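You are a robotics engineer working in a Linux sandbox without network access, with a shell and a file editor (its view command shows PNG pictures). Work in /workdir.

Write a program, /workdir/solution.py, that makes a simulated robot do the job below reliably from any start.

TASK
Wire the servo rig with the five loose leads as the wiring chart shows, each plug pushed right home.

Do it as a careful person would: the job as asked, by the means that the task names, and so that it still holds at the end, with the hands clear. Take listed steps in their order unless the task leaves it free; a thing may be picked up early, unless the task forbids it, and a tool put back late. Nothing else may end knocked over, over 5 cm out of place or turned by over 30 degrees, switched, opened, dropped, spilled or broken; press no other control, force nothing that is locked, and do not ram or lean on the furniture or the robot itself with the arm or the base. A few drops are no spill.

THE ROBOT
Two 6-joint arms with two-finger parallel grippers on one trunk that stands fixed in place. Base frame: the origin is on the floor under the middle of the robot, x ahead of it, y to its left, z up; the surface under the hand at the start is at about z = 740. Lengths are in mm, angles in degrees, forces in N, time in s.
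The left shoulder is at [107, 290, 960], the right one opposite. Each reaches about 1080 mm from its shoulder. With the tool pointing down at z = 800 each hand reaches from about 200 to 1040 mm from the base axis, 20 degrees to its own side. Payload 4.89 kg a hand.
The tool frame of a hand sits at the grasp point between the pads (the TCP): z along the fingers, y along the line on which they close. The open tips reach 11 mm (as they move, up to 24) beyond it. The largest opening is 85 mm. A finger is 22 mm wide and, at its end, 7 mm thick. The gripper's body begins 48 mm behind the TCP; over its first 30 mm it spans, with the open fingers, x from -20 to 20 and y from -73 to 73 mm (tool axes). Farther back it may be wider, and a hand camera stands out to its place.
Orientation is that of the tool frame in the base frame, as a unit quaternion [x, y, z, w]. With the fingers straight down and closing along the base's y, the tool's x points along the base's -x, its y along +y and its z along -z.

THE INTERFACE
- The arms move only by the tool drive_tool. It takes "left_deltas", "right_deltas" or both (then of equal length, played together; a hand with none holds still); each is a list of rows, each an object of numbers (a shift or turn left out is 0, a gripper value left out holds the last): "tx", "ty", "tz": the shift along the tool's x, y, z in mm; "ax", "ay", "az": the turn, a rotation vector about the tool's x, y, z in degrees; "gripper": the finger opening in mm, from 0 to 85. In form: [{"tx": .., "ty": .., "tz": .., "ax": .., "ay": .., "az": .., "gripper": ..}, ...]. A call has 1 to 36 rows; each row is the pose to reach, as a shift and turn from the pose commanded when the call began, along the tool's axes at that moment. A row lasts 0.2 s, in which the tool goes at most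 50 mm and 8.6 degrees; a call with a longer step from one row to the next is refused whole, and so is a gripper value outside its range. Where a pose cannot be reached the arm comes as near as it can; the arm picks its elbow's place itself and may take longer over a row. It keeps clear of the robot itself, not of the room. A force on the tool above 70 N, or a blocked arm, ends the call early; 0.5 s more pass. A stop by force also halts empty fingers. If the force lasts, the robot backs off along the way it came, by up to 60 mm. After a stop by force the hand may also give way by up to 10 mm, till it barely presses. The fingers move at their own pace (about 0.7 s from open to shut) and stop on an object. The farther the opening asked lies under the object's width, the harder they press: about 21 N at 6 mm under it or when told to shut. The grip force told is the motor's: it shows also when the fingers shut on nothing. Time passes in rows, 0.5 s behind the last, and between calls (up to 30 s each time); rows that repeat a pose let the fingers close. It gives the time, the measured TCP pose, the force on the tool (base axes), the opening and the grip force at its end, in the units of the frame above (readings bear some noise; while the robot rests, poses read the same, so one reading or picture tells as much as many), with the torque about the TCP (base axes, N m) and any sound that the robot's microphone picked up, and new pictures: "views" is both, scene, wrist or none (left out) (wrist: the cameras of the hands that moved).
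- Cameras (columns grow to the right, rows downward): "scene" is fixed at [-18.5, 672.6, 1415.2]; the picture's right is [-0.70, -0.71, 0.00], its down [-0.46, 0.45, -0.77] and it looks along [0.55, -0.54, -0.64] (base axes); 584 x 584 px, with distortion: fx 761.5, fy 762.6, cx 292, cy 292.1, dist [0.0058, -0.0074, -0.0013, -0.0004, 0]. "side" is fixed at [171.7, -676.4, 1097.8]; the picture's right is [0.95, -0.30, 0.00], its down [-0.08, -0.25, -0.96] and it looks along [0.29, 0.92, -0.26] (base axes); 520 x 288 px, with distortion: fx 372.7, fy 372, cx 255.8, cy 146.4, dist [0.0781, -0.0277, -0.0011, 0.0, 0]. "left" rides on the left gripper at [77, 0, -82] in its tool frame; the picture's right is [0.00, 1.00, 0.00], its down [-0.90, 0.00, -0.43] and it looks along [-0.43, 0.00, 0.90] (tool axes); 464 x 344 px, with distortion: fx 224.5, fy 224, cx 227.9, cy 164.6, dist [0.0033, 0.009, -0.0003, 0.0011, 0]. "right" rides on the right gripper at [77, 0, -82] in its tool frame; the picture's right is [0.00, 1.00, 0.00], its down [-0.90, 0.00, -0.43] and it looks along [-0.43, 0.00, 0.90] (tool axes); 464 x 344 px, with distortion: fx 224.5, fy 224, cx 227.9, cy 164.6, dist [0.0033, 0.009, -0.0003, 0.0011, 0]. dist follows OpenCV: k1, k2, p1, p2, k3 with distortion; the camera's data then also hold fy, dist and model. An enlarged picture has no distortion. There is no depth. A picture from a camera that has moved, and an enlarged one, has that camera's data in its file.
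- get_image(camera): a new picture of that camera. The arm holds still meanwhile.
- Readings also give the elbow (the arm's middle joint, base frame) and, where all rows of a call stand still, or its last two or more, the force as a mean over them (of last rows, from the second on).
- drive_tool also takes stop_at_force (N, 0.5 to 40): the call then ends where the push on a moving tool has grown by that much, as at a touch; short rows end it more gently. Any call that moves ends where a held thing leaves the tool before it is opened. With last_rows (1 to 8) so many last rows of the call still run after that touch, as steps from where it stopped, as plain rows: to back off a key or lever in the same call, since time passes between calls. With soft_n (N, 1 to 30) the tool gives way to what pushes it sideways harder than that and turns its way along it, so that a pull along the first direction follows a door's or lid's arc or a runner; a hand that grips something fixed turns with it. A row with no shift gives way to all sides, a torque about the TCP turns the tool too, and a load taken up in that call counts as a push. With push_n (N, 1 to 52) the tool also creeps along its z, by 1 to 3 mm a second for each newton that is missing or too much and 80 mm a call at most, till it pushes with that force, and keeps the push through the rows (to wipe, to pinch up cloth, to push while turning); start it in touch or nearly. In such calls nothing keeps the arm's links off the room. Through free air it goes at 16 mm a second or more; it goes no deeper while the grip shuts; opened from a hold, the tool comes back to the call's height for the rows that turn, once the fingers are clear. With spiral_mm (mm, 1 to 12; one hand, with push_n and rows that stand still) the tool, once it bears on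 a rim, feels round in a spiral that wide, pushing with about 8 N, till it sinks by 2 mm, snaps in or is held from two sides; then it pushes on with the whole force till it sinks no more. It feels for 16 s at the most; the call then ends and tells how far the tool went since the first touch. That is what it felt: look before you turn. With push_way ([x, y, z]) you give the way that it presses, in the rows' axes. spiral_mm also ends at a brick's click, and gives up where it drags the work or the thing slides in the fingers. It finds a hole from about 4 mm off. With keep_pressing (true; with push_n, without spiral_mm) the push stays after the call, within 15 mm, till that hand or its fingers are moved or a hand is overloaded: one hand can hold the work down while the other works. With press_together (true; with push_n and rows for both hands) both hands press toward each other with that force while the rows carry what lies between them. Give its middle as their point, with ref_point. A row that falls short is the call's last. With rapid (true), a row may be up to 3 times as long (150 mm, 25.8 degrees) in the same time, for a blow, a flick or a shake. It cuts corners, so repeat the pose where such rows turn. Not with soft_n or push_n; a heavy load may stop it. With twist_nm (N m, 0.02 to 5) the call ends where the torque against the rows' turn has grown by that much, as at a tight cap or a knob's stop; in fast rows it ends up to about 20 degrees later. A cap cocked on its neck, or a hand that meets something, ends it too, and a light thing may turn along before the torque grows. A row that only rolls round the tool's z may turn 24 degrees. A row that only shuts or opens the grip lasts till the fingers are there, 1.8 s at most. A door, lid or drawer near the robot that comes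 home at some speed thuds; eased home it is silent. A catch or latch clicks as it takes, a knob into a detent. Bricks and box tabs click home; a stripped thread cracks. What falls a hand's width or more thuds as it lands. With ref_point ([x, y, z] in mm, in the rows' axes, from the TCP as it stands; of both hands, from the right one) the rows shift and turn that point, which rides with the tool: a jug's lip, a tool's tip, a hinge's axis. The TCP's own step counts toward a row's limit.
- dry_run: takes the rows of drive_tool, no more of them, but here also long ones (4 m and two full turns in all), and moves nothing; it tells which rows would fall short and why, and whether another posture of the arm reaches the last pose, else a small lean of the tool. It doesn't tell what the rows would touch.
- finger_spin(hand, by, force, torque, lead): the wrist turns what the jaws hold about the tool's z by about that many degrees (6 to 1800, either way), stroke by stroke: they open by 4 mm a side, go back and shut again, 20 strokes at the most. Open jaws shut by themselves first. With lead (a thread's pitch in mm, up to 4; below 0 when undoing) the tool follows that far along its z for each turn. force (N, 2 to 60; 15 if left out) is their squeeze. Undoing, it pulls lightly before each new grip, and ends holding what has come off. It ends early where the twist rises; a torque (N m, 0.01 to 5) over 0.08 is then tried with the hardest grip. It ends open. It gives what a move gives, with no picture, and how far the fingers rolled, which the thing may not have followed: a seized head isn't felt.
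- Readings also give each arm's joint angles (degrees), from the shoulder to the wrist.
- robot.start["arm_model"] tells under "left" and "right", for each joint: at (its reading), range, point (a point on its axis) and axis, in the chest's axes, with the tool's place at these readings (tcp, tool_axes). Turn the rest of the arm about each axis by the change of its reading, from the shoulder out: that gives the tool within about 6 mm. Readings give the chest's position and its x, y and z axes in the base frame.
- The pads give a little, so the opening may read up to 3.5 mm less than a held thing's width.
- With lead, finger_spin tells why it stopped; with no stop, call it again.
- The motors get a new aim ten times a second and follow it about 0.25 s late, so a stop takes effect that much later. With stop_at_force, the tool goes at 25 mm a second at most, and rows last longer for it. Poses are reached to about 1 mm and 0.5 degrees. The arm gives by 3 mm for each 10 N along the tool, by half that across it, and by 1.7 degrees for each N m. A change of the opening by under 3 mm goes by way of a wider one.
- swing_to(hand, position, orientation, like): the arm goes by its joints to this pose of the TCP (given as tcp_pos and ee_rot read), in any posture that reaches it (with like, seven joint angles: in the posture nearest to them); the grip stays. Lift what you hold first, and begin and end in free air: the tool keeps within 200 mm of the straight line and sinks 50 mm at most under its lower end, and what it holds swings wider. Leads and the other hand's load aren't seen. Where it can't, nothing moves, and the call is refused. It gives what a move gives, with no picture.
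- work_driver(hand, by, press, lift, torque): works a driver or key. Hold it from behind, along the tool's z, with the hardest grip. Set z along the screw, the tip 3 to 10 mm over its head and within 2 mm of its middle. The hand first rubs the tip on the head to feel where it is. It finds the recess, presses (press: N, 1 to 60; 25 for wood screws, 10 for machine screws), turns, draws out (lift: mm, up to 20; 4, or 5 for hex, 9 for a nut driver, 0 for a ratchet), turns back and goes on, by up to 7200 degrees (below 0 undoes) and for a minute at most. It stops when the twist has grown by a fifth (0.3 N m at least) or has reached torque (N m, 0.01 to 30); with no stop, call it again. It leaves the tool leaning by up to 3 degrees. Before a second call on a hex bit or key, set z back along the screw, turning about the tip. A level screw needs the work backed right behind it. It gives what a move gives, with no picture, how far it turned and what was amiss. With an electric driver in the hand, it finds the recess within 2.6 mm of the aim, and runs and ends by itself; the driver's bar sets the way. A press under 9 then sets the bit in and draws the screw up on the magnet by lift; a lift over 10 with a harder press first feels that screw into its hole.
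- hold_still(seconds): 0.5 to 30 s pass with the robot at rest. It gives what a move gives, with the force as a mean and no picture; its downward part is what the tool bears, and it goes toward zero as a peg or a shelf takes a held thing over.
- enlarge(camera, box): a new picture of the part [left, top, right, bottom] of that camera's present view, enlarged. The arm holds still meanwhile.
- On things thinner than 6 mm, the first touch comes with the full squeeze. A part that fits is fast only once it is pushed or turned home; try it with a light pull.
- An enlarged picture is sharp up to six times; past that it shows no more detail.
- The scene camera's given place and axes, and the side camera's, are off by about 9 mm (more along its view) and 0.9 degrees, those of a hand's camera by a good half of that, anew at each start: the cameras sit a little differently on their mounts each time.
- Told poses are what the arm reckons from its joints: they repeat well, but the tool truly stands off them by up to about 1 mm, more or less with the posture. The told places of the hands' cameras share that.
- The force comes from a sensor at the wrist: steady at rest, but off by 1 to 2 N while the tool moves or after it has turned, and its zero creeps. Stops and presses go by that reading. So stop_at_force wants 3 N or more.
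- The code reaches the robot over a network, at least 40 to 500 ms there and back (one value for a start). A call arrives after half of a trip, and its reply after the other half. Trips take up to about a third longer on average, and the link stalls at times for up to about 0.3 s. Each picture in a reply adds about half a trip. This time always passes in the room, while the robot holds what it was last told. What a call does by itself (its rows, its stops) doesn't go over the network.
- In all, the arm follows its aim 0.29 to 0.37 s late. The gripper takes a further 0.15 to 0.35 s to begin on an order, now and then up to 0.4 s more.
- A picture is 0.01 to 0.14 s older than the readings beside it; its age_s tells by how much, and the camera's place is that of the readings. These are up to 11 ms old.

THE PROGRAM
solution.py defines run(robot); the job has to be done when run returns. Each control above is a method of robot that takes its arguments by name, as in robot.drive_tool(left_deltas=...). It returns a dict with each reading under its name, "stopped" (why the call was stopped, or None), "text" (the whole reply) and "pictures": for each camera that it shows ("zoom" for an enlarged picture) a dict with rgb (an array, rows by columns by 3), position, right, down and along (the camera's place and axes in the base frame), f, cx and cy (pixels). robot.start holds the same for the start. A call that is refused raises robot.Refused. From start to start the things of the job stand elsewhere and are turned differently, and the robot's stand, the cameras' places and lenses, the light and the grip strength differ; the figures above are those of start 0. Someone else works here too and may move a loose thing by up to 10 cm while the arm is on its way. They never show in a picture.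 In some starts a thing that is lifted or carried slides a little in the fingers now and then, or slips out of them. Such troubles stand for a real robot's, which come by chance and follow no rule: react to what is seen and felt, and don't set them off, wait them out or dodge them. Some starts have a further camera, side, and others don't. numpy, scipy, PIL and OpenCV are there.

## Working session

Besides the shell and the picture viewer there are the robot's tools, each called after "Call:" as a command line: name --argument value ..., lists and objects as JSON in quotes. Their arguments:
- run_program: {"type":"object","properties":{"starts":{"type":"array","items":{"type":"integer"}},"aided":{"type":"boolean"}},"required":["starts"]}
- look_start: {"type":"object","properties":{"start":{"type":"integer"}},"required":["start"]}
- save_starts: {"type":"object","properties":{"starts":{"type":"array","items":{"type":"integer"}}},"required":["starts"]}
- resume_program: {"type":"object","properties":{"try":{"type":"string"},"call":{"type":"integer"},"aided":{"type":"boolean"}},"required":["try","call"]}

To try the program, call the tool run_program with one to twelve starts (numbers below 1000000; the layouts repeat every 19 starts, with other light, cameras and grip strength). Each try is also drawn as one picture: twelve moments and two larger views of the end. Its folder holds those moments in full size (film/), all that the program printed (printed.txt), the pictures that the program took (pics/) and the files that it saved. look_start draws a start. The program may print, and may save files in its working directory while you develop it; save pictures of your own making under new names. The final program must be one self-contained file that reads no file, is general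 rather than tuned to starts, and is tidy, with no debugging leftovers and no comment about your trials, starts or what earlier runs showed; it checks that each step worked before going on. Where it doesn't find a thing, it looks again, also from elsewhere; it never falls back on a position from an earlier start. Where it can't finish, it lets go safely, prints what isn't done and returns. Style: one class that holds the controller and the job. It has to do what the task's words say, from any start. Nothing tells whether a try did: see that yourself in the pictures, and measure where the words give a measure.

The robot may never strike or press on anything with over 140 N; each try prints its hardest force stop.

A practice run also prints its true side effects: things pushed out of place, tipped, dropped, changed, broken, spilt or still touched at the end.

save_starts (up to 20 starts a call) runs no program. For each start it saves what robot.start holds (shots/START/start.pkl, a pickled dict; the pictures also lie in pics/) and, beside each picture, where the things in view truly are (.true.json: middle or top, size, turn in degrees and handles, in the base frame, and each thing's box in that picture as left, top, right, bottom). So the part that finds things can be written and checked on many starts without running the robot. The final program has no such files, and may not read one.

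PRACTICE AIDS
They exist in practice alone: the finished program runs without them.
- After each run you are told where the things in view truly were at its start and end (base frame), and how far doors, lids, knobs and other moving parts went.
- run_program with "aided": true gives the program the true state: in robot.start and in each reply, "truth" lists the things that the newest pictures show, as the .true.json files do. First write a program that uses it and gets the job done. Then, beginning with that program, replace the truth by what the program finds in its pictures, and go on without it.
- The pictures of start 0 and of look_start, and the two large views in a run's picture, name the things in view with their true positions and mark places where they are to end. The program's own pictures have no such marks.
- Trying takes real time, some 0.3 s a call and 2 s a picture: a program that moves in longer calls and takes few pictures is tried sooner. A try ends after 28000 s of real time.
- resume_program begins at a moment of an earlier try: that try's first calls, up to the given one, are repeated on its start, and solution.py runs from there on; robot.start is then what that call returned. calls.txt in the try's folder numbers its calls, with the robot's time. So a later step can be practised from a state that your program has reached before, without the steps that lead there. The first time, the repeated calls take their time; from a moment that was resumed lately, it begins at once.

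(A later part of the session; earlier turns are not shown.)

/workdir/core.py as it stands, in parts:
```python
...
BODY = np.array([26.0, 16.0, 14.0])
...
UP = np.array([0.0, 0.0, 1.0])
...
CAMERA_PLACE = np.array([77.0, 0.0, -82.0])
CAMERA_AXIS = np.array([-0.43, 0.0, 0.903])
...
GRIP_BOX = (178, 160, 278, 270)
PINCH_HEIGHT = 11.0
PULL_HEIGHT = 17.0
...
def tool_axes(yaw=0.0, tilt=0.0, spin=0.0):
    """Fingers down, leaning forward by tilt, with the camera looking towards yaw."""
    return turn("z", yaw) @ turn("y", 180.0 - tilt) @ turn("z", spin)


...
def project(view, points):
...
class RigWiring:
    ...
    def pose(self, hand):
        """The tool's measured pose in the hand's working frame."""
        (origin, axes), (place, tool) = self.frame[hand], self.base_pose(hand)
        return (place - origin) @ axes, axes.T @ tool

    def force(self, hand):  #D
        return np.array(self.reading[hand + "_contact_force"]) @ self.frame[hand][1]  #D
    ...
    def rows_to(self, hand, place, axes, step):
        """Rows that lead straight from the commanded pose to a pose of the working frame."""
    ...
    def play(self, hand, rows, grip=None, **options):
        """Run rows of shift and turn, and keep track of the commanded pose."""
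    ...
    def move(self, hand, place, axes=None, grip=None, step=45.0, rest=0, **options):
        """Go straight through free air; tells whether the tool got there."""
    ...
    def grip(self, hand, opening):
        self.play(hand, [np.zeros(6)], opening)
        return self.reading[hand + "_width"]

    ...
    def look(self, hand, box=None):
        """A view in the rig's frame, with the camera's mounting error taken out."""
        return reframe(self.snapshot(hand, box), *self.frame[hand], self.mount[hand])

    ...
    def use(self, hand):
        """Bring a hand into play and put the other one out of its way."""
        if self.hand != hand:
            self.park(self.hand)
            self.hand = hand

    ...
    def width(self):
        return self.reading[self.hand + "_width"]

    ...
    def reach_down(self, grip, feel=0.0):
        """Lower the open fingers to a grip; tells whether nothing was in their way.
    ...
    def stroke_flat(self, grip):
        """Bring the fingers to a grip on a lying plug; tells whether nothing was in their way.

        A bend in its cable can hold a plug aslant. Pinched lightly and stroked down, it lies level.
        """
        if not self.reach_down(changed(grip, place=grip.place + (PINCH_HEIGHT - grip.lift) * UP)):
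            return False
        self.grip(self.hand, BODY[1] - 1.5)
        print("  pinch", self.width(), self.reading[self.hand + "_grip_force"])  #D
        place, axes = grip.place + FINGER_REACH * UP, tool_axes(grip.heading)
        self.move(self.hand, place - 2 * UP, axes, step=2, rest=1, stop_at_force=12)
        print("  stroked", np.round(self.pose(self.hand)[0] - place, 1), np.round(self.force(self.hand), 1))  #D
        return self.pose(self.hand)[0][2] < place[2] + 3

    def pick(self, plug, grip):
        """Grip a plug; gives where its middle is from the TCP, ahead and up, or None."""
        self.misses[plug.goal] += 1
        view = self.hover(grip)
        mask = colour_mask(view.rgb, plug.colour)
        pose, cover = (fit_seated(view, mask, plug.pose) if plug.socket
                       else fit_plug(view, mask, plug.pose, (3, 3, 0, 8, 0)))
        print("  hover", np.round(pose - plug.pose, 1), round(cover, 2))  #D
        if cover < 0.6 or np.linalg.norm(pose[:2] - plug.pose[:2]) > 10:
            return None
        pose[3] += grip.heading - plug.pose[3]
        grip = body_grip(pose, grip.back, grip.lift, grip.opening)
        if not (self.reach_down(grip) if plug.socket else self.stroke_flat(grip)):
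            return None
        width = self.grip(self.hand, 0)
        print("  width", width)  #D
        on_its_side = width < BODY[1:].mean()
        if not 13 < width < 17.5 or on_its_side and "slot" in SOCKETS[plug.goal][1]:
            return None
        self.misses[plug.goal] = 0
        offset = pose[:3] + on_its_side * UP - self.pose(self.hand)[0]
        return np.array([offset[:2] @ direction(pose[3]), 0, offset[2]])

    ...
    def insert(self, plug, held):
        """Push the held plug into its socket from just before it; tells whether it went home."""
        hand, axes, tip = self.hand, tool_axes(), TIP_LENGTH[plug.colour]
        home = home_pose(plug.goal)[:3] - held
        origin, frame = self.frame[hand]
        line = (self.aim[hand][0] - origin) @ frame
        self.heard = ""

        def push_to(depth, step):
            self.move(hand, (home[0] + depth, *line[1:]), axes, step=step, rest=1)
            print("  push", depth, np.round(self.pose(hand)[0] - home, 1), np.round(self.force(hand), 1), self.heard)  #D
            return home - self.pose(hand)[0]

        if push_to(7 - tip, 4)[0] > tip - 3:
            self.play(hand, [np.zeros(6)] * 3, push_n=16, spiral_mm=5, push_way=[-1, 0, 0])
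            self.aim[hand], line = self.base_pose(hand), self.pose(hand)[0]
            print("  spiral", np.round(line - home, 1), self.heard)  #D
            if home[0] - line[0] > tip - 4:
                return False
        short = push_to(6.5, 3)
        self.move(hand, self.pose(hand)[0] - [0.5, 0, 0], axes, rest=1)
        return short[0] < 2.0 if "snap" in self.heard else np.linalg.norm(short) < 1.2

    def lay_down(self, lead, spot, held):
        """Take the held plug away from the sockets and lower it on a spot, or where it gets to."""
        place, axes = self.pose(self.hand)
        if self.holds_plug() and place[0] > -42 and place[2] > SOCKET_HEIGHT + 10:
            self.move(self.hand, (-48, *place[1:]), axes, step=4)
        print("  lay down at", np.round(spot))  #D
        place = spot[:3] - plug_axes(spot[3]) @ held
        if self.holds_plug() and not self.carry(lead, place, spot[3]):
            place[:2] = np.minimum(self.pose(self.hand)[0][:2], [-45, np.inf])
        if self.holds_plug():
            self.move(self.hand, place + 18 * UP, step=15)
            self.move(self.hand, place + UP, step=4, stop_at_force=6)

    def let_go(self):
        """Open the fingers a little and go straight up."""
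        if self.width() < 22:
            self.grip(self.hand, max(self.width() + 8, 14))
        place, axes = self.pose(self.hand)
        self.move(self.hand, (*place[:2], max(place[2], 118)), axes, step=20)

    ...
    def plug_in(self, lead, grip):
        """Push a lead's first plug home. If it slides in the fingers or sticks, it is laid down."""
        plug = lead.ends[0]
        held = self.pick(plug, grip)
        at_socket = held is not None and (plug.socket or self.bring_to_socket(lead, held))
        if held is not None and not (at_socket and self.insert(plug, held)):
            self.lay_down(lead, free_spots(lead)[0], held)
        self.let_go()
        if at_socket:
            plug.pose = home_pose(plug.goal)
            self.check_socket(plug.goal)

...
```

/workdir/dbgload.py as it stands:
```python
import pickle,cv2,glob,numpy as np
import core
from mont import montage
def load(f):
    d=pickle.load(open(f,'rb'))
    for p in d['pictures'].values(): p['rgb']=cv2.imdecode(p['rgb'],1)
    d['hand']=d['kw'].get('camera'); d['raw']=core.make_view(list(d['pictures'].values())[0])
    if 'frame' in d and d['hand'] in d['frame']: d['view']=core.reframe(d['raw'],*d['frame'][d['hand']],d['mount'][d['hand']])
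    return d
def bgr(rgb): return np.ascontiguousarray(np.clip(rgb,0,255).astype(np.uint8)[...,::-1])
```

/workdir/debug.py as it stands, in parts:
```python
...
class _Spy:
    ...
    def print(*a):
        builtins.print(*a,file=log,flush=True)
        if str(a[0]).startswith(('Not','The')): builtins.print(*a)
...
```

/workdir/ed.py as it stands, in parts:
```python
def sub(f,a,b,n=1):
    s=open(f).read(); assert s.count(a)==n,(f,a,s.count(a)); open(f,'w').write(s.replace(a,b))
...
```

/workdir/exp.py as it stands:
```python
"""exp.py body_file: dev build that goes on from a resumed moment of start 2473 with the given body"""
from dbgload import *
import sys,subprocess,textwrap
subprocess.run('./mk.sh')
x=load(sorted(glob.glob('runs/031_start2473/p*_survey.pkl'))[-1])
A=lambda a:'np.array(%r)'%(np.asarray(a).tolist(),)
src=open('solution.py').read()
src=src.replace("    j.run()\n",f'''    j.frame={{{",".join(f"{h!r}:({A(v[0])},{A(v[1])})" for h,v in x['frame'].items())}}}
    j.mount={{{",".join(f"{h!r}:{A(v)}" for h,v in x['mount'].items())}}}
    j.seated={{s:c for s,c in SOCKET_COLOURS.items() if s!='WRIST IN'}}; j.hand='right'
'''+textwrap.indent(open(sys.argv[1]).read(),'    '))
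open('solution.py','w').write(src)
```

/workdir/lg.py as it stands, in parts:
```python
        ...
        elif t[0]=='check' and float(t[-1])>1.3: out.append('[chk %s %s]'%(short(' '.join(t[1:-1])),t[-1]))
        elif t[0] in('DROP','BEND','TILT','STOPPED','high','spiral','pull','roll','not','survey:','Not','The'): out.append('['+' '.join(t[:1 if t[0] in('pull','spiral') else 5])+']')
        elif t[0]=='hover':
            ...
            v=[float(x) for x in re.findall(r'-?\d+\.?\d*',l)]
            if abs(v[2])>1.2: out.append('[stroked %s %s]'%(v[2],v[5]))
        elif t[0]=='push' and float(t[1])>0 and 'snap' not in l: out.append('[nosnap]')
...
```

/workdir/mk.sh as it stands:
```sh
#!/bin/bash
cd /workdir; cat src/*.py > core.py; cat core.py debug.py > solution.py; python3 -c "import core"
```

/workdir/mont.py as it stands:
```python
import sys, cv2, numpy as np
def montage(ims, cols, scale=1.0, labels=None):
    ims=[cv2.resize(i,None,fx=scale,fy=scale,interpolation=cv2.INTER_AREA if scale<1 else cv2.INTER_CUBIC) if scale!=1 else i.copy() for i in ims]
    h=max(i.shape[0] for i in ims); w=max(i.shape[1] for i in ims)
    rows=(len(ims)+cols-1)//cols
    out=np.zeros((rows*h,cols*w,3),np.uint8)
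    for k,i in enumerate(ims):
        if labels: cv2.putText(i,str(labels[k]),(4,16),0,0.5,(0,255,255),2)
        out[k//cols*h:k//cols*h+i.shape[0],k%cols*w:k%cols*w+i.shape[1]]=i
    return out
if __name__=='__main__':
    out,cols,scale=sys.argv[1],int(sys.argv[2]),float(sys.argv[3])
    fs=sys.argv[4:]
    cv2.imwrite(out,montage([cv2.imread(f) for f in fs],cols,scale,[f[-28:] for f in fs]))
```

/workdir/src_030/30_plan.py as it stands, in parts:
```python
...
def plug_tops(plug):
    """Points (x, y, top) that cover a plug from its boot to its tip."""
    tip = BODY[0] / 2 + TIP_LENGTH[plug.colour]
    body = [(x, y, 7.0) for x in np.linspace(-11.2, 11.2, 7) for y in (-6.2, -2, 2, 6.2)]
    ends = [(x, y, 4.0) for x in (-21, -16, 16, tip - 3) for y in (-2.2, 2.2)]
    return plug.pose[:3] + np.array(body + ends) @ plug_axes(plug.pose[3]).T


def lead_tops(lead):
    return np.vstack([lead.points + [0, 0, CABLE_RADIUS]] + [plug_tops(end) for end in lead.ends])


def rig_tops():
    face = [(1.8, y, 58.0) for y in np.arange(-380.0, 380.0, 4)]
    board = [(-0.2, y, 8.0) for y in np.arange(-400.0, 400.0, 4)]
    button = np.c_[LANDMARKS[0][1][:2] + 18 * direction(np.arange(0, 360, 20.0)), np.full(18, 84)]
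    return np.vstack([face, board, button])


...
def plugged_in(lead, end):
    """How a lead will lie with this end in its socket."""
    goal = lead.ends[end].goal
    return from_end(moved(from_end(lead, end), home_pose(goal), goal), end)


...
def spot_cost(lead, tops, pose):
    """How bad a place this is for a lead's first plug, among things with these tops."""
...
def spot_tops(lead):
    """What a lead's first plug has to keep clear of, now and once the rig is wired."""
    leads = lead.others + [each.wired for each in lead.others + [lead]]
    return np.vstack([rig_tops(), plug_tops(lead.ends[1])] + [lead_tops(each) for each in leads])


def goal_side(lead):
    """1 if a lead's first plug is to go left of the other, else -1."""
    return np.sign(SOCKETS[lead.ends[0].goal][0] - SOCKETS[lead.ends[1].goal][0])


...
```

View /workdir/v/a.png

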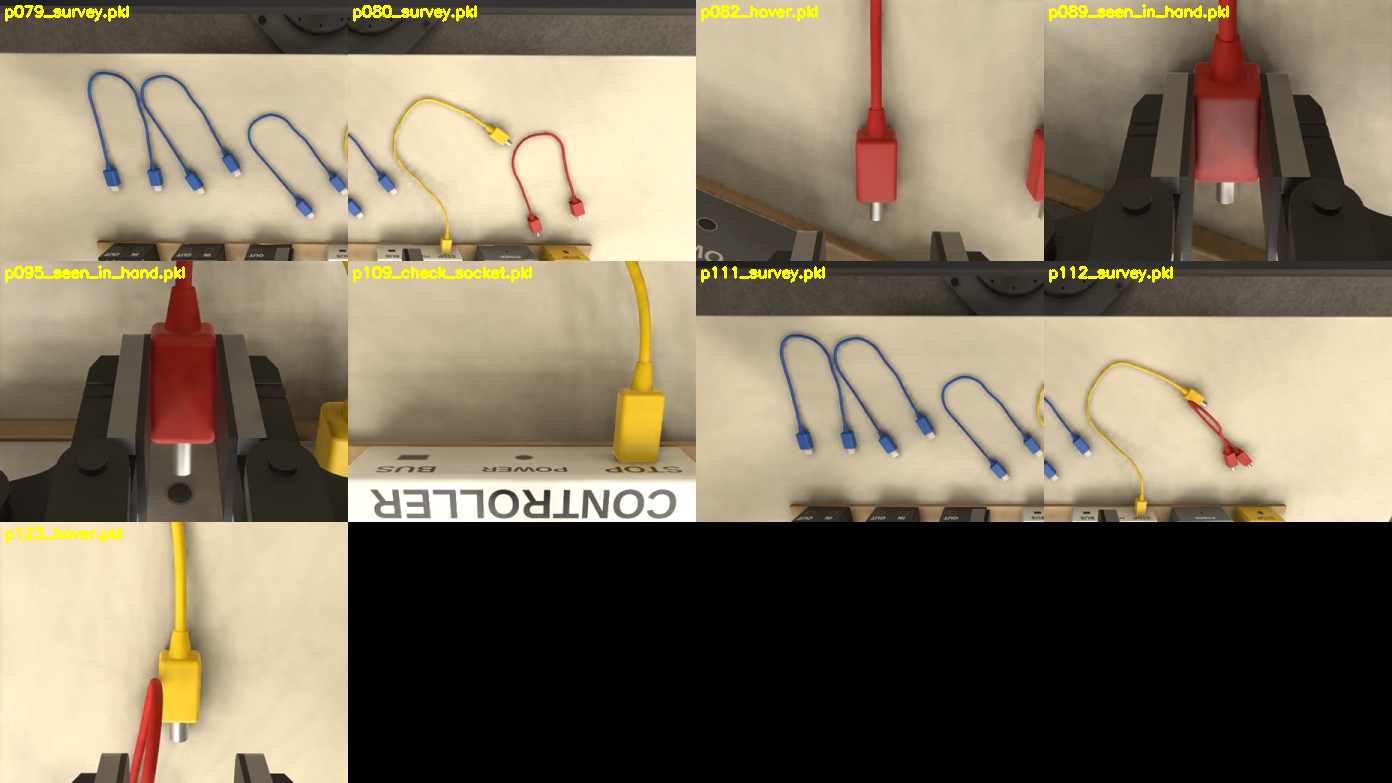

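```bash
cd /workdir; python3 - <<'E'
from dbgload import *
num=lambda f:int(f.split('/p')[-1].split('_')[0])
fs=[f for f in sorted(glob.glob('runs/034_start2473/p*.pkl'),key=num) if num(f) in (69,71,78,84,91,94,133,135,150,152)]
ims=[];lab=[]
for f in fs:
    d=load(f)
    print(f[-22:],[(p['name'][0],p['centre'],p['tilt'],p['yaw']) for p in d.get('truth',[]) if p['name'] in('red plug',)])
    ims.append(bgr(d['raw'].rgb*1.1)); lab.append(f.split('/')[-1])
cv2.imwrite('v/a.png',montage(ims,4,0.75,lab))
E
sed -n 84,92p runs/034_start2473/calls.txt; sed -n 40,56p runs/034_start2473/log.txt | cut -c1-170; grep "STOPPED 89" runs/034_start2473/log.txt
```

```text
rt2473/p069_survey.pkl [('r', [479.0, 302.0, 750.0], 102, -115.0), ('r', [369.0, 217.0, 747.0], 90, -146.0)]
art2473/p071_hover.pkl [('r', [479.0, 302.0, 750.0], 102, -115.0), ('r', [369.0, 217.0, 747.0], 90, -146.0)]
/p078_seen_in_hand.pkl [('r', [481.0, 302.0, 747.0], 90, -115.0), ('r', [369.0, 217.0, 747.0], 90, -146.0)]
/p084_seen_in_hand.pkl [('r', [523.0, 235.0, 770.0], 93, -90.0), ('r', [367.0, 192.0, 747.0], 90, -177.0)]
/p091_check_socket.pkl [('r', [547.0, 235.0, 769.0], 92, -90.0), ('r', [367.0, 192.0, 747.0], 90, -177.0)]
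rt2473/p094_survey.pkl [('r', [547.0, 235.0, 769.0], 92, -90.0), ('r', [367.0, 192.0, 747.0], 90, -177.0)]
rt2473/p133_survey.pkl [('r', [547.0, 235.0, 769.0], 92, -90.0), ('r', [320.0, 253.0, 747.0], 90, 137.0)]
art2473/p135_hover.pkl [('r', [547.0, 235.0, 769.0], 92, -90.0), ('r', [320.0, 253.0, 747.0], 90, 137.0)]
rt2473/p150_survey.pkl [('r', [442.0, 174.0, 749.0], 101, -87.0), ('r', [339.0, 73.0, 749.0], 90, -77.0)]
/p152_check_socket.pkl [('r', [442.0, 174.0, 749.0], 101, -87.0), ('r', [339.0, 73.0, 749.0], 90, -77.0)]
84 163.2 s enlarge
85 165.4 s drive_tool
86 167.1 s drive_tool
87 168.2 s drive_tool
88 169.8 s drive_tool
89 171.0 s drive_tool
90 172.3 s drive_tool
91 172.4 s enlarge
92 175.4 s drive_tool
  push -5.0 [-6.3  0.   0. ] [-3.6 -0.2  0.6] 
  push 6.5 [0.5 0.2 0. ] [-18.2  -0.1   4. ] heard: snap
  check STOP 0.8
  ranked [(10.8, 'CONTROLLER POWER>'), (12.2, 'CONTROLLER POWER>'), (12.9, 'CONTROLLER POWER>')]
253 CONTROLLER POWER > [-238.  254. -133.] grip 3 3.0 28 room 32.4 snag 0.0 
  hover [-1.  -1.6  0.   0.3  0. ] 1.0
  down [ 0.3  0.1 -0.8] [-0.4  0.   0.4]
  pinch 16.0 6.0
  stroked [ 0.5  0.  -0.2] [-0.4  0.   5.9]
  width 16.0
  lay down at [-220.  171.    7.  -19.    0.]
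  check BATTERY POWER inf
  ranked [(10.0, 'CONTROLLER STOP'), (10.7, 'ELBOW IN>'), (11.0, 'ELBOW IN')]
300 CONTROLLER STOP  [-49.  68. -50.] grip 3 3.0 28 room 5.3 snag 0.0 
  hover [-0.8 -0.2  0.  -1.3  0. ] 1.0
  down [-0.1  0.1 -0.6] [-0.2  0.   0.2]
  pinch 16.0 4.6
STOPPED 89 move<let_go<plug_in<_bending stopped in row 3 (left hand): the force on the tool passed its limit at 70 N (the readings are from after the 
```

View /workdir/v/a.png

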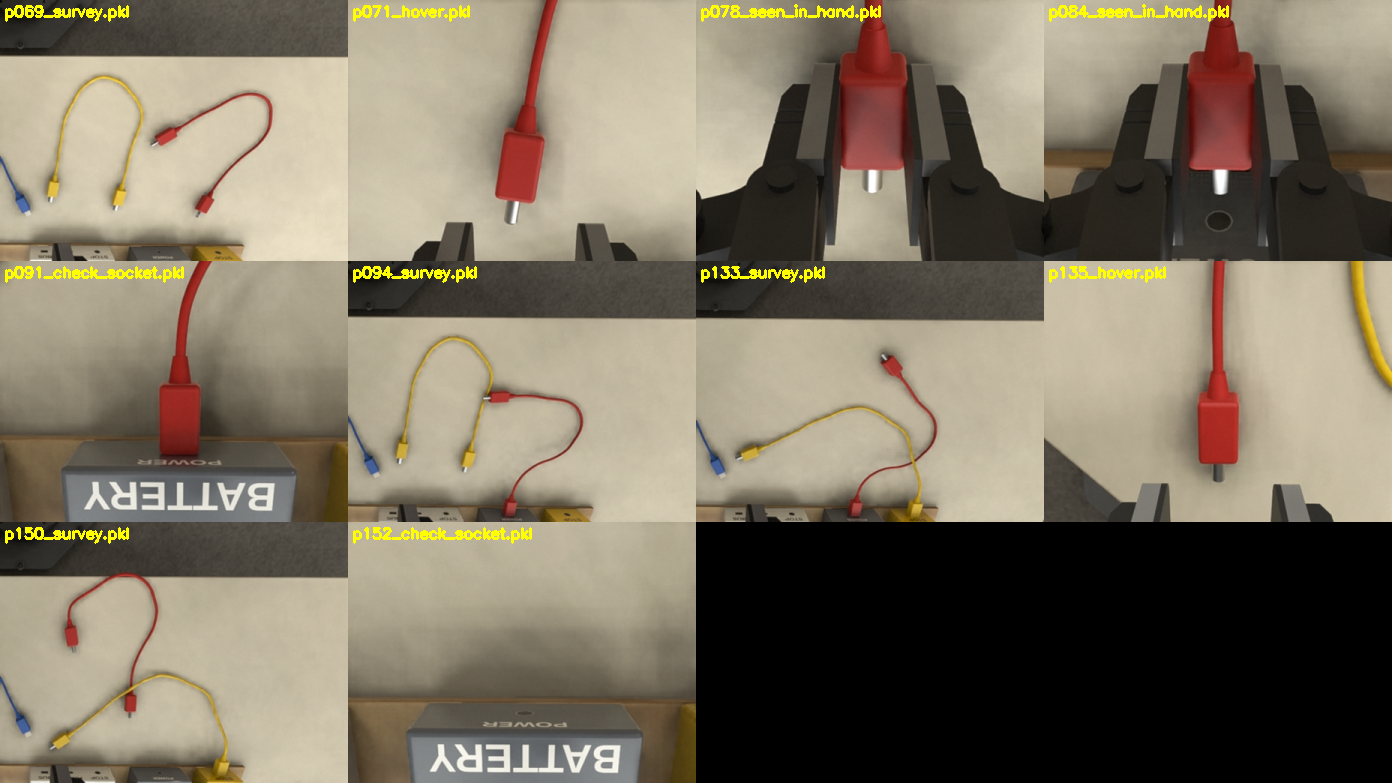

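```bash
cd /workdir; sed -n 140,420p src/30_plan.py
```

```text
    tight = np.clip(1 + (way - CABLE_LENGTH[lead.colour]) / 60, 0, 1)
    loop = other.points[:, :2].astype(np.float32)
    inside = all(cv2.pointPolygonTest(loop, (min(end.pose[0], -45.0), end.pose[1]), True) > 10
                 for end in lead.ends)
    return crossing * (1.5 + BLOCKED * tight * (0.1, 0.4, 0.9)[0 if inside else ends_in(other)])


def crosses_itself(lead):
    return np.triu(distances(lead.points, lead.points) < 2.9, 10).any()


# ---------------------------------------------------------------- the order of the work

def assign_sockets(leads):
    """Give every plug its socket, so that the leads move least and need not cross themselves."""
    def way(plug, socket):
        if plug.socket is not None:
            return 0.0 if plug.socket == socket else 1e4
        return np.linalg.norm(plug.pose[:2] - home_pose(socket)[:2]) ** 2 / 100

    def best_way(lead, left, right):
        natural = (left, right) if lead.turn > 0 else (right, left)
        return min((extra + sum(map(way, lead.ends, sockets)), sockets)
                   for extra, sockets in ((0, natural), (1500, natural[::-1])))

    for colour in TIP_LENGTH:
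        group = [lead for lead in leads if lead.colour == colour]
        rows = [row[1:] for row in CHART if row[0] == colour]
        choices = [[best_way(lead, *row) for lead, row in zip(group, order)]
                   for order in itertools.permutations(rows)]
        for lead, (_, sockets) in zip(group, min(choices, key=lambda c: sum(w for w, _ in c))):
            for end, socket in zip(lead.ends, sockets):
                end.goal = socket


def moved(lead, pose, socket=None):
    """How a lead will lie with its first plug at a pose: the cable is a spring that drags."""
    plug, partner = lead.ends
    pieces = 15
    lengths = np.r_[np.full(pieces, CABLE_LENGTH[lead.colour] / pieces), -BOOT_END]
    before = resample(lead.points, pieces + 1)[:, :2]
    now = np.r_[wrap(plug.pose[3]) + 180, bearing(np.diff(before, axis=0)), partner.pose[3]]
    now = np.unwrap(now, period=360)
    drag = np.minimum(np.linspace(0, 2, pieces + 1), 1)[:, None] ** 2 / 160
    slide, swivel = (0.5, 1.0) if partner.socket else (16.0, 40.0)

    def course(headings):
        steps = np.vstack([BOOT_END * direction(pose[3]), lengths[:, None] * direction(headings)])
        return pose[:2] + np.cumsum(steps, 0)

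    def strain(headings):
        nodes = course(headings)
        return np.r_[(np.diff(headings, prepend=pose[3] + 180) - np.diff(now)) / 10,
                     (drag * (nodes[:-1] - before)).ravel(), (nodes[-1] - partner.pose[:2]) / slide,
                     (headings[-1] - now[-1]) / swivel]

    headings = least_squares(strain, now[1:], method="lm", ftol=1e-4).x
    nodes = course(headings)
    ends = [changed(plug, pose=pose, socket=socket),
            changed(partner, pose=np.r_[nodes[-1], partner.pose[2], wrap(headings[-1]), 0])]
    points = resample(nodes[:-1], len(lead.points))
    return changed(lead, ends=ends, points=np.c_[points, cable_heights(ends, len(points))])


def plugged_in(lead, end):
    """How a lead will lie with this end in its socket."""
    goal = lead.ends[end].goal
    return from_end(moved(from_end(lead, end), home_pose(goal), goal), end)


def sweeps_plug(lead, after):
    """Whether another lead's loose plug lies where this cable passes on its way to a new shape."""
    swept = cv2.convexHull(np.vstack([lead.points, after.points])[:, :2].astype(np.float32))
    return any(cv2.pointPolygonTest(swept, tuple(plug.pose[:2]), True) > -30
               for other in lead.others for plug in other.ends if not plug.socket)


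def carry_heights(lead, start, pose):
    """Low, but as high as the cable allows where it would else sweep another lead's plug along."""
    partner = lead.ends[1]
    spans = np.linalg.norm([start[:2], pose[:2]] - partner.pose[:2], axis=1)
    slack = np.maximum((0.75 * CABLE_LENGTH[lead.colour]) ** 2 - spans ** 2, 0)
    highest = 200 if partner.socket and sweeps_plug(lead, moved(lead, pose)) else 80
    return np.clip(SOCKET_HEIGHT + np.sqrt(slack), 80, highest)


def spot_cost(lead, tops, pose):
    """How bad a place this is for a lead's first plug, among things with these tops."""
    plug, partner = lead.ends
    span = np.linalg.norm(pose[:2] - partner.pose[:2]) / CABLE_LENGTH[lead.colour]
    margin = min(pose[0] - TABLE_EDGE - 30, 430 - abs(pose[1]), lead.reach(pose))
    return (trouble(clearance(tops, body_grip(pose, opening=28)), 12) + 3 * trouble(margin, 15)
            + trouble(WRIST_RANGE - abs(wrap(pose[3])), 25) + 25 * max(0, 0.25 - span)
            + 40 * max(0, span - 0.75) + np.linalg.norm(pose[:2] - home_boot(plug.goal)) / 150)


def spot_tops(lead):
    """What a lead's first plug has to keep clear of, now and once the rig is wired."""
    leads = lead.others + [each.wired for each in lead.others + [lead]]
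    return np.vstack([rig_tops(), plug_tops(lead.ends[1])] + [lead_tops(each) for each in leads])


def goal_side(lead):
    """1 if a lead's first plug is to go left of the other, else -1."""
    return np.sign(SOCKETS[lead.ends[0].goal][0] - SOCKETS[lead.ends[1].goal][0])


def free_spots(lead):
    """Poses on the table for a lead's first plug, well apart and the best first."""
    partner, side, tops = lead.ends[1], goal_side(lead), spot_tops(lead)
    poses = [np.array([x, partner.pose[1] + side * gap, BODY[2] / 2, side * min(45, 0.3 * gap), 0])
             for x in range(-70, -230, -25) for gap in range(40, 221, 12)]
    spots = []
    for pose in sorted(poses, key=lambda pose: spot_cost(lead, tops, pose)):
        if all(np.linalg.norm(pose[:2] - spot[:2]) > 45 for spot in spots):
            spots.append(pose)
    return spots


def turning_spot(lead):
    """Where the hand takes a first plug that it holds tip inwards, so as not to loop the cable."""
    headings = np.unwrap(bearing(np.diff(lead.points, axis=0)), period=360)
    twist = headings[-1] - headings[0] - 180 * goal_side(lead) - wrap(lead.ends[1].pose[3])
    spot = next(spot for spot in free_spots(lead) if spot[0] < -110)
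    return np.r_[spot[:3], 120 * np.sign(twist), 0]


def rank_steps(leads):
    """Possible steps as (cost, lead's index, end, spot), by the best order of work after each.

    With no spot, the step plugs that end in; with one, it lays the plug there to make way.
    A lead's stage is the set of its ends that will have been plugged in from now on.
    A lead that is moved is taken to come down on all others.
    """
    layouts = list(leads)

    @functools.cache
    def shape(index, stage):
        if not stage:
            return layouts[index]
        return plugged_in(shape(index, stage - {max(stage)}), max(stage))

    def foreseen(index, stage):
        return 7.0 if stage else 2.0 * (index >= len(leads))

    @functools.cache
    def alone(index, stage, end):
        lead, after = from_end(shape(index, stage), end), shape(index, stage | {end})
        plug, partner = lead.ends
        dragged = np.linalg.norm(after.ends[1 - end].pose[:2] - partner.pose[:2])
        return (best_grip(own_tops(lead), plug.pose, 2.0 + foreseen(index, stage)).cost
                + trouble(min(WRIST_RANGE - abs(wrap(plug.pose[3])), lead.reach(plug.pose)), 15)
                + dragged / 40 + 6 * crosses_itself(after))

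    @functools.cache
    def beside(index, stage, end, in_hand, other_index, other_stage):
        lead, other = from_end(shape(index, stage), end), shape(other_index, other_stage)
        if distances(lead.points, other.points).min() > 100:
            return 0.0
        if foreseen(other_index, other_stage) and not in_hand:
            lead = changed(lead, under={other.number})
        doubt = 2.0 + foreseen(index, stage) + foreseen(other_index, other_stage)
        return (best_grip(draped_tops(other, lead), lead.ends[0].pose, doubt).cost
                + snags(lead, other).max())

    @functools.cache
    def half_done(index, stage):
        return ends_in(shape(index, stage)) == 1

    def among(state, place, end, last):
        return sum(beside(*state[place], end, place == last, *other)
                   for other in state if other != state[place])

    def steps(state, last):
        for place, (index, stage) in enumerate(state):
            for end in (0, 1):
                if end not in stage and layouts[index].ends[end].socket is None:
                    after = state[:place] + ((index, stage | {end}),) + state[place + 1:]
                    begun = sum(half_done(*pair) for pair in after)
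                    cost = alone(index, stage, end) + among(state, place, end, last) + 0.5 * begun
                    yield cost + 0.95 * least(after, place), place, end, None

    @functools.cache
    def least(state, last):
        return min((step[0] for step in steps(state, last)), default=0.0)

    now = tuple((index, frozenset()) for index in range(len(leads)))
    ranked = list(steps(now, None))
    loose = len(ranked)
    for place, end in itertools.product(range(len(leads)), (0, 1)):
        lead = from_end(leads[place], end)
        hooked = sum(3 + 3 * ends_in(other) for other in lead.others if snags(lead, other).any())
        cost = ((7.0 if lead.ends[0].socket else 2.5) + hooked + among(now, place, end, None)
                + best_grip(own_tops(lead), lead.ends[0].pose).cost)
        if cost + 0.4 * loose < least(now, None):
            for spot in free_spots(lead)[:3]:
                layouts.append(from_end(moved(lead, spot), end))
                after = now[:place] + ((len(layouts) - 1, frozenset()),) + now[place + 1:]
                risk = 6 * crosses_itself(layouts[-1]) + 1.5 * sweeps_plug(lead, layouts[-1])
                ranked.append((cost + risk + least(after, place), place, end, spot))
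    return ranked


# ---------------------------------------------------------------- freeing a plug

def cable_grip(lead, missed):
    """A grip on a lead's cable, near its first plug but behind what snags it, or None.

    It keeps off the places where a grip has missed before.
    """
    points, best = lead.points, None
    fixed = np.vstack([rig_tops()] + [plug_tops(end) for end in lead.ends]
                      + [draped_tops(other, lead) for other in lead.others])
    snag = np.max([np.zeros(len(points))] + [snags(lead, other) for other in lead.others], 0)
    for k in range(4, int(0.6 * len(points))):
        far = abs(np.arange(len(points)) - k) > 7
        heading = bearing(points[k - 3] - points[k + 3])
        grip = SimpleNamespace(place=np.r_[points[k, :2], 0.0], opening=16.0, index=k,
                               heading=heading if abs(heading) < 110 else wrap(heading + 180))
        room = clearance(np.vstack([fixed, points[far] + [0, 0, CABLE_RADIUS]]), grip)
        grip.cost = (k * TRACE_STEP / 30 + trouble(room, 3) + snag[k:].max()
                     + sum(trouble(np.linalg.norm(grip.place - place), 15) for place in missed))
        if min(room, lead.reach(grip.place)) > 0 and (best is None or grip.cost < best.cost):
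            best = grip
    return best


def plan_pull(lead, grip):
    """Where to draw a gripped cable so that its plug trails out to a free spot: place and turn."""
    plug = lead.ends[0]
    start, tail = grip.place[:2], np.linalg.norm(plug.pose[:2] - grip.place[:2])
    along = bearing(lead.points[grip.index - 3] - lead.points[grip.index + 3])
    tops = np.vstack([rig_tops()] + [lead_tops(other) for other in lead.others])
    around, options = spot_tops(lead), []
    for length, swerve in itertools.product(range(40, 161, 15), range(-75, 76, 15)):
        place = start - length * direction(along + swerve)
        heading = bearing(plug.pose[:2] - place)
        pose = np.r_[place + tail * direction(heading), BODY[2] / 2, heading, 0]
        rotation = wrap(heading - along)
        way = [changed(grip, place=np.r_[start + share * (place - start), PULL_HEIGHT], opening=4,
                       heading=grip.heading + share * rotation) for share in (0.25, 0.5, 0.75, 1)]
        crossed = distances(np.linspace(place, pose[:2], 30), tops).min() < 3
        cost = (spot_cost(lead, around, pose) + length / 80 + abs(swerve) / 60 + 4 * crossed
                + trouble(min(clearance(tops, passing) for passing in way), 3)
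                + 3 * trouble(min(place[0] - TABLE_EDGE, lead.reach(place)), 15)
                + BLOCKED * (abs(grip.heading + rotation) > WRIST_RANGE))
        options.append((cost, place, rotation))
    return min(options, key=lambda option: option[0])[1:]
```

```bash
cd /workdir; cat > e3.txt <<'E'
j.hand='left'
print(j.reading.get('text','')[:600])
p,ax=j.pose('left'); print(p,j.width(),j.force('left'))
j.look('left',GRIP_BOX); j.look('left')
j.use('left')
j.move('right',(-170,-200,300),tool_axes())
ax2=tool_axes(80,35)
j.move('right',np.array([-20,235,45])-ax2@(300*CAMERA_AXIS+CAMERA_PLACE),ax2,rest=1)
v=j.look('right'); c=project(v,np.array([-20,235,45])); j.look('right',(c[0]-48,c[1]-36,c[0]+48,c[1]+36))
j.move('right',(-170,-200,300),tool_axes())
for k in range(1,8):
    j.move('left',p+[0,0,5*k],ax,step=5,rest=1,stop_at_force=10)
    print(k,j.pose('left')[0]-p,j.force('left'),j.width())
E
python3 exp.py e3.txt; python3 -c "import solution"
```

```text
(no output)
```

Call:
resume_program --try "runs/034_start2473" --call 88 --aided true

```text
start 2473: the program ran to its end; ended at 187 s after 14 calls; force stops 0; side effects: none; picture: runs/035_start2473/film.png
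truly, at the start (base frame, mm): yellow lead middle [354.0, 120.0, 743.0]; yellow plug middle [468.0, 160.0, 747.0], turned -98.0 degrees; yellow plug middle [453.0, 51.0, 747.0], turned -98.0 degrees; red lead middle [433.0, 308.0, 743.0]; red plug middle [533.0, 307.0, 747.0], turned -110.0 degrees; red plug middle [509.0, 242.0, 747.0], turned -110.0 degrees; blue lead middle [413.0, -70.0, 743.0]; blue plug middle [481.0, 3.0, 747.0], turned -63.0 degrees; blue plug middle [512.0, -60.0, 747.0], turned -63.0 degrees; blue lead middle [295.0, -141.0, 743.0]; blue plug middle [384.0, -97.0, 747.0], turned -85.0 degrees; blue plug middle [391.0, -167.0, 747.0], turned -85.0 degrees; blue lead middle [361.0, -263.0, 743.0]; blue plug middle [461.0, -259.0, 747.0], turned -108.0 degrees; blue plug middle [439.0, -326.0, 747.0], turned -108.0 degrees; rig stop button middle [598.0, 335.0, 813.0], slid to -0.0 (shut 0.0, open 5.0)
truly, at the end (base frame, mm): yellow lead middle [354.0, 120.0, 743.0]; yellow plug middle [468.0, 160.0, 747.0], turned -98.0 degrees; yellow plug middle [453.0, 51.0, 747.0], turned -98.0 degrees; red lead middle [426.0, 280.0, 752.0]; red plug middle [547.0, 235.0, 769.0], turned -90.0 degrees; red plug middle [367.0, 192.0, 747.0], turned -177.0 degrees; blue lead middle [413.0, -70.0, 743.0]; blue plug middle [481.0, 3.0, 747.0], turned -63.0 degrees; blue plug middle [512.0, -60.0, 747.0], turned -63.0 degrees; blue lead middle [295.0, -141.0, 743.0]; blue plug middle [384.0, -97.0, 747.0], turned -85.0 degrees; blue plug middle [391.0, -167.0, 747.0], turned -85.0 degrees; blue lead middle [361.0, -263.0, 743.0]; blue plug middle [461.0, -259.0, 747.0], turned -108.0 degrees; blue plug middle [439.0, -326.0, 747.0], turned -108.0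 degrees; rig stop button middle [598.0, 335.0, 813.0], slid to -0.0 (shut 0.0, open 5.0)
truly, parts that move: rig stop button slides from 0 (shut) to 5 (open) mm: -0 at the start, -0 to -0 on the way, -0 at the end
```

```bash
cd /workdir; cat runs/035_start2473/log.txt | cut -c1-250; python3 - <<'E'
from dbgload import *
num=lambda f:int(f.split('/p')[-1].split('_')[0])
fs=sorted(glob.glob('runs/035_start2473/p*.pkl'),key=num)
cv2.imwrite('v/a.png',montage([bgr(load(f)['raw'].rgb*1.3) for f in fs],4,0.8,[f.split('/')[-1] for f in fs]))
E
```

```text
clock: 169.8
left_tcp_pos: [544.8, 235.2, 788.4]
left_ee_rot: [0.002, 1.0, -0.002, -0.003]
left_contact_force: [0.2, -0.5, -1.2]
left_mean force: [0.2, -0.5, -1.22]
left_ft_torque: [0.11, 0.04, -0.02]
left_width: 23.9
left_grip_force: 0.0
left_joint angles: [5.8, 23.9, 0.0, 120.2, 143.8, 89.8, 5.6]
left_elbow: [231.0, 395.9, 1348.9]
right_tcp_pos: [389.7, -549.7, 1041.1]
right_ee_rot: [-0.001, 1.0, -0.001, 0.001]
right_contact_force: [0.3, 0.5, -0.4]
right_mean force: [0.21, 0.65, -0.18]
right_ft_torque: [-0.04, 0.03, -0.02]
right_width: 85.3
right_grip_force: 0.0
right_joint angles: [-43.7, -
[-15.  235.3  48.8] 23.9 [ 0.2 -0.5 -1.2]
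1 [3.9 0.5 3.8] [-4.8 -0.1 -3.9] 23.9
2 [ 2.4 -0.3 12.4] [ 0.2 -0.   0.1] 23.9
3 [ 1.3  0.5 16.1] [-0.2  0.2 -0.3] 23.9
4 [ 1.3  0.6 21.9] [-0.1 -0.2 -0.1] 23.9
5 [ 1.  -0.6 25.8] [ 0.3 -0.2  0.1] 23.9
6 [ 0.3 -0.2 29.8] [-0.2  0.4  0.3] 23.9
7 [-0.1 -0.3 35.2] [-0.2 -0.2 -0.2] 23.9
```

View /workdir/v/a.png

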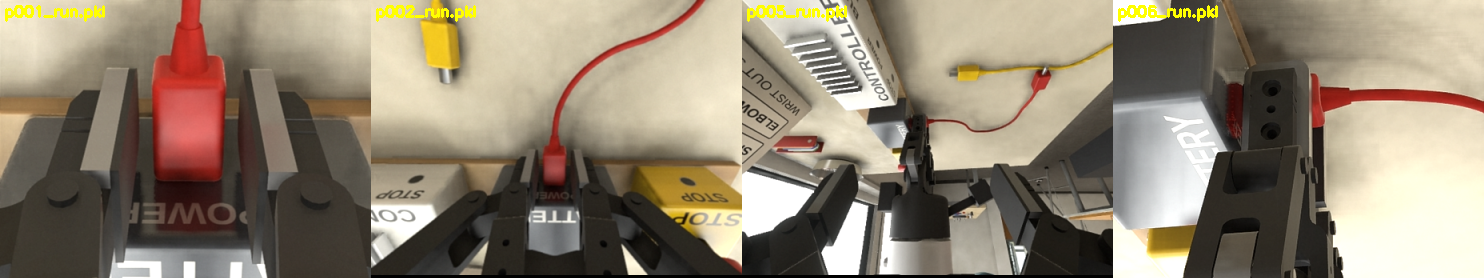

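```bash
cd /workdir; cat > e4.txt <<'E'
j.hand='left'; h='left'
def show(tag):
    extra=[l for l in j.reading['text'].splitlines() if not l.startswith(('left_','right_','clock','chest','truth'))]
    print(tag,j.pose(h)[0],j.force(h),j.width(),extra[:3])
def rel(d,n=1,**o):
    ax=j.pose(h)[1]
    j.play(h,[np.r_[np.array(d)@tool_axes()*(k+1)/n,0,0,0] for k in range(n)]+[np.r_[np.array(d)@tool_axes(),0,0,0]],**o)
show('start')
rel([19,0,0],5); show('+19')
rel([11.5,0,0],4); show('+11.5')
rel([-0.5,0,0]); show('-0.5')
rel([0,0,0]); show('0')
j.grip(h,24); show('open')
rel([0,0,0]); show('0')
rel([0,0,3]); show('up3')
rel([-5,0,0]); show('-5')
rel([0,0,20],4); show('up20')
E
python3 exp.py e4.txt; python3 -c "import solution"
```

```text
(no output)
```

Call:
resume_program --try "runs/034_start2473" --call 84

```text
start 2473: the program ran to its end; ended at 176 s after 9 calls; force stops 0; side effects: none; picture: runs/036_start2473/film.png
truly, at the start (base frame, mm): yellow lead middle [354.0, 120.0, 743.0]; yellow plug middle [468.0, 160.0, 747.0], turned -98.0 degrees; yellow plug middle [453.0, 51.0, 747.0], turned -98.0 degrees; red lead middle [433.0, 308.0, 743.0]; red plug middle [533.0, 307.0, 747.0], turned -110.0 degrees; red plug middle [509.0, 242.0, 747.0], turned -110.0 degrees; blue lead middle [413.0, -70.0, 743.0]; blue plug middle [481.0, 3.0, 747.0], turned -63.0 degrees; blue plug middle [512.0, -60.0, 747.0], turned -63.0 degrees; blue lead middle [295.0, -141.0, 743.0]; blue plug middle [384.0, -97.0, 747.0], turned -85.0 degrees; blue plug middle [391.0, -167.0, 747.0], turned -85.0 degrees; blue lead middle [361.0, -263.0, 743.0]; blue plug middle [461.0, -259.0, 747.0], turned -108.0 degrees; blue plug middle [439.0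, -326.0, 747.0], turned -108.0 degrees; rig stop button middle [598.0, 335.0, 813.0], slid to -0.0 (shut 0.0, open 5.0)
truly, at the end (base frame, mm): yellow lead middle [354.0, 120.0, 743.0]; yellow plug middle [468.0, 160.0, 747.0], turned -98.0 degrees; yellow plug middle [453.0, 51.0, 747.0], turned -98.0 degrees; red lead middle [426.0, 280.0, 752.0]; red plug middle [547.0, 235.0, 769.0], turned -90.0 degrees; red plug middle [367.0, 192.0, 747.0], turned -177.0 degrees; blue lead middle [413.0, -70.0, 743.0]; blue plug middle [481.0, 3.0, 747.0], turned -63.0 degrees; blue plug middle [512.0, -60.0, 747.0], turned -63.0 degrees; blue lead middle [295.0, -141.0, 743.0]; blue plug middle [384.0, -97.0, 747.0], turned -85.0 degrees; blue plug middle [391.0, -167.0, 747.0], turned -85.0 degrees; blue lead middle [361.0, -263.0, 743.0]; blue plug middle [461.0, -259.0, 747.0], turned -108.0 degrees; blue plug middle [439.0, -326.0, 747.0], turned -108.0 degrees; rig stop button middle [598.0, 335.0, 813.0], slid to -0.0 (shut 0.0, open 5.0)
truly, parts that move: rig stop button slides from 0 (shut) to 5 (open) mm: -0 at the start, -0 to -0 on the way, -0 at the end
```

```bash
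cd /workdir; cat runs/036_start2473/log.txt | cut -c1-420
```

```text
start [-39.1 235.7  49.8] [ 0.9 -0.3 -1.6] 16.0 ['3.16 times; it has an f, cx and cy of its own']
+19 [-21.1 235.5  48.4] [-4.  -1.2 -2.3] 16.0 ["left joints allow a turn about the tool's z of: [180.0, -170.0]"]
+11.5 [-14.6 235.2  48.8] [-16.4  -1.9   0.4] 16.0 ["left joints allow a turn about the tool's z of: [180.0, -170.0]", 'heard: snap']
-0.5 [-14.6 235.2  48.8] [-16.4  -1.8   0.3] 16.0 ["left joints allow a turn about the tool's z of: [180.0, -170.0]"]
0 [-14.6 235.2  48.8] [-16.4  -2.1   0.3] 16.0 ["left joints allow a turn about the tool's z of: [180.0, -170.0]"]
open [-14.6 235.2  48.9] [ 0.1 -0.5 -1.4] 23.9 ["left joints allow a turn about the tool's z of: [180.0, -170.0]"]
0 [-14.6 235.2  48.9] [ 0.2 -0.5 -1.5] 23.9 ["left joints allow a turn about the tool's z of: [180.0, -170.0]"]
up3 [-11.1 235.7  51.2] [-6.4  0.  -2.4] 23.9 ["left joints allow a turn about the tool's z of: [180.0, -170.0]"]
-5 [-13.2 235.7  52. ] [ 0.6 -0.7 -1.5] 23.9 ["left joints allow a turn about the tool's z of: [180.0, -170.0]"]
up20 [-13.4 236.1  72.9] [ 0.6 -0.2 -1.5] 23.9 ["left joints allow a turn about the tool's z of: [180.0, -170.0]"]
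```

```bash
cd /workdir; export OMP_NUM_THREADS=1 OPENBLAS_NUM_THREADS=1; grep -h "STOPPED" runs/034_start5/log.txt | head -1; python3 - <<'E'
from ed import *
# 1: commanded pose under a push
sub(J,'''            self.move(hand, (home[0] + depth, *line[1:]), axes, step=step, rest=1)
''','''            rows = self.rows_to(hand, np.r_[home[0] + depth, line[1:]], axes, step)
            self.play(hand, rows + rows[-1:])
''')
sub(J,'''        short = push_to(6.5, 3)
        self.move(hand, self.pose(hand)[0] - [0.5, 0, 0], axes, rest=1)
''','''        short = push_to(7, 3)
        self.move(hand, self.pose(hand)[0], axes, step=4, rest=1)
        print("  eased", np.round(self.pose(hand)[0] - home, 1), np.round(self.force(hand), 1))  #D
''')
sub(J,'''        place, axes = self.pose(self.hand)
        self.move(self.hand, (*place[:2], max(place[2], 118)), axes, step=20)
''','''        place, axes = self.pose(self.hand)
        self.move(self.hand, (*place[:2], max(place[2], 118)), axes, step=20)
        if np.linalg.norm(self.pose(self.hand)[0][:2] - place[:2]) > 1.5: print("  DRIFT", np.round(self.pose(self.hand)[0] - place, 1))  #D
''')
# 2: pinch
sub(H,"PINCH_HEIGHT = 11.0","PINCH_HEIGHT = 8.5")
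sub(J,"place - 2 * UP, axes, step=2","place - 3 * UP, axes, step=2")
sub(J,'''        if not (self.reach_down(grip) if plug.socket else self.stroke_flat(grip)):
''','''        may_be_bent = self.tries[plug.goal] > 1 and not plug.socket
        if not (self.stroke_flat(grip) if may_be_bent else self.reach_down(grip)):
''')
# 3: resting spot
sub(P,'''def free_spots(lead):
    """Poses on the table for a lead's first plug, well apart and the best first."""
    partner, side, tops = lead.ends[1], goal_side(lead), spot_tops(lead)
    poses = [np.array([x, partner.pose[1] + side * gap, BODY[2] / 2, side * min(45, 0.3 * gap), 0])
             for x in range(-70, -230, -25) for gap in range(40, 221, 12)]
    spots = []
    for pose in sorted(poses, key=lambda pose: spot_cost(lead, tops, pose)):
        if all(np.linalg.norm(pose[:2] - spot[:2]) > 45 for spot in spots):
            spots.append(pose)
    return spots
''','''def all_spots(lead):
    """Poses on the table for a lead's first plug that leave its cable in an open bow."""
    partner, side = lead.ends[1], goal_side(lead)
    return [np.array([x, partner.pose[1] + side * gap, BODY[2] / 2, side * min(45, 0.3 * gap), 0])
            for x in range(-70, -230, -25) for gap in range(40, 221, 12)]


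def free_spots(lead):
    """Spots that are out of the way for a lead's first plug, well apart and the best first."""
    tops, spots = spot_tops(lead), []
    for pose in sorted(all_spots(lead), key=lambda pose: spot_cost(lead, tops, pose)):
        if all(np.linalg.norm(pose[:2] - spot[:2]) > 45 for spot in spots):
            spots.append(pose)
    return spots


def nearby_spot(lead):
    """A spot near by for a first plug in the hand, from which it can be picked up again at once."""
    plug, partner = lead.ends
    tops = np.vstack([rig_tops(), plug_tops(partner)] + [lead_tops(each) for each in lead.others])
    return min(all_spots(lead), key=lambda pose: spot_cost(lead, tops, pose)
               + np.linalg.norm(pose[:2] - plug.pose[:2]) / 60)
''')
sub(J,'''            self.lay_down(lead, free_spots(lead)[0], held)
        self.let_go()
        if at_socket:
''','''            carried = plugged_in(lead, 0)
            self.lay_down(carried, nearby_spot(carried), held)
        self.let_go()
        if at_socket:
''')
sub('lg.py',"('DROP',","('DROP','DRIFT','FAKE',")
sub('lg.py',"if abs(v[2])>1.2: out","if not -2.2<v[2]<1.2: out")
E
./mk.sh; cat t12.py | head -40; sed -n 1,30p t11.py; grep -n "def trouble" -A6 src/30_plan.py
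```

```text
STOPPED 114 move<stroke_flat<pick<lay_aside stopped in row 5 (right hand): the force on the tool changed by as much as was asked; the commanded pose now l
"""replan on recorded surveys: t12.py run:range"""
from cache import *
import time
from t11 import pairs
np.set_printoptions(suppress=True,precision=1)
for arg in sys.argv[1:]:
    d,r=arg.split(':'); pr=pairs(d)
    for k in eval(r):
        if k>=len(pr): break
        leads,_=Fake([load(f) for f in pr[k]]).survey_from(None)
        t=time.time(); R=sorted(rank_steps(leads),key=lambda s:s[0])
        print(d,k,{l.ends[0].goal[:12]:[leads[u].ends[0].goal[:12] for u in l.under] for l in leads if l.under},'\n    ',[(round(float(c),1),leads[i].ends[e].goal+'>'*(s is not None)) for c,i,e,s in R[:4]],round(time.time()-t,1))
"""crossings with glow: t11.py out run:range ..."""
from dbgload import *
from core import *
import sys
def pairs(d):
    fs=sorted(glob.glob('runs/'+d+"/p*_survey.pkl"),key=lambda f:int(f.split("/p")[-1].split("_")[0]))
    return list(zip(fs[::2],fs[1::2]))
def analyse(ds):
    top=top_view([x['view'] for x in ds],np.arange(-400.,30),np.arange(-520.,520),4.0)
    masks={c:colour_mask(top.rgb,c)*(top.xs[:,None]<-2) for c in TIP_LENGTH}
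    out=[]
    for c,m in masks.items():
        P=[SimpleNamespace(colour=c,pose=home_pose(s),socket=s) for s,cc in ds[0]['seated'].items() if cc==c]
        P=[p for p in P if shortfall(top,m,p.pose)<6]
        n=6 if c=='blue' else 2
        P+=[SimpleNamespace(colour=c,pose=p,socket=None) for p in find_plugs(top,m,n-len(P),P)]
        if len(P)==n: out+=trace_leads(top,masks,c,P,[])[0]
    return top,out
if __name__=='__main__':
  ims=[];lab=[]
  for arg in sys.argv[2:]:
    d,r=arg.split(':'); pr=pairs(d)
    for k in eval(r):
        if k>=len(pr): break
        ds=[load(f) for f in pr[k]]; top,leads=analyse(ds)
        for l in leads: l.glow=cable_glow(top,l)
        for a,b in itertools.combinations(leads,2):
            near=distances(a.course,b.course)<2.9
            L,n=ndimage.label(near,np.ones((3,3)))
            for q in range(1,n+1):
104:def trouble(room, doubt):
105-    """From 0 with ample room to BLOCKED with none, where places are known to within doubt."""
106-    return BLOCKED * np.exp(-max(room + 1, 0) / doubt)
107-
108-
109-def body_grip(pose, back=3.0, lift=3.0, opening=24.0):
110-    """A grip this far behind a plug's middle, with the fingertips this far over its underside."""
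```

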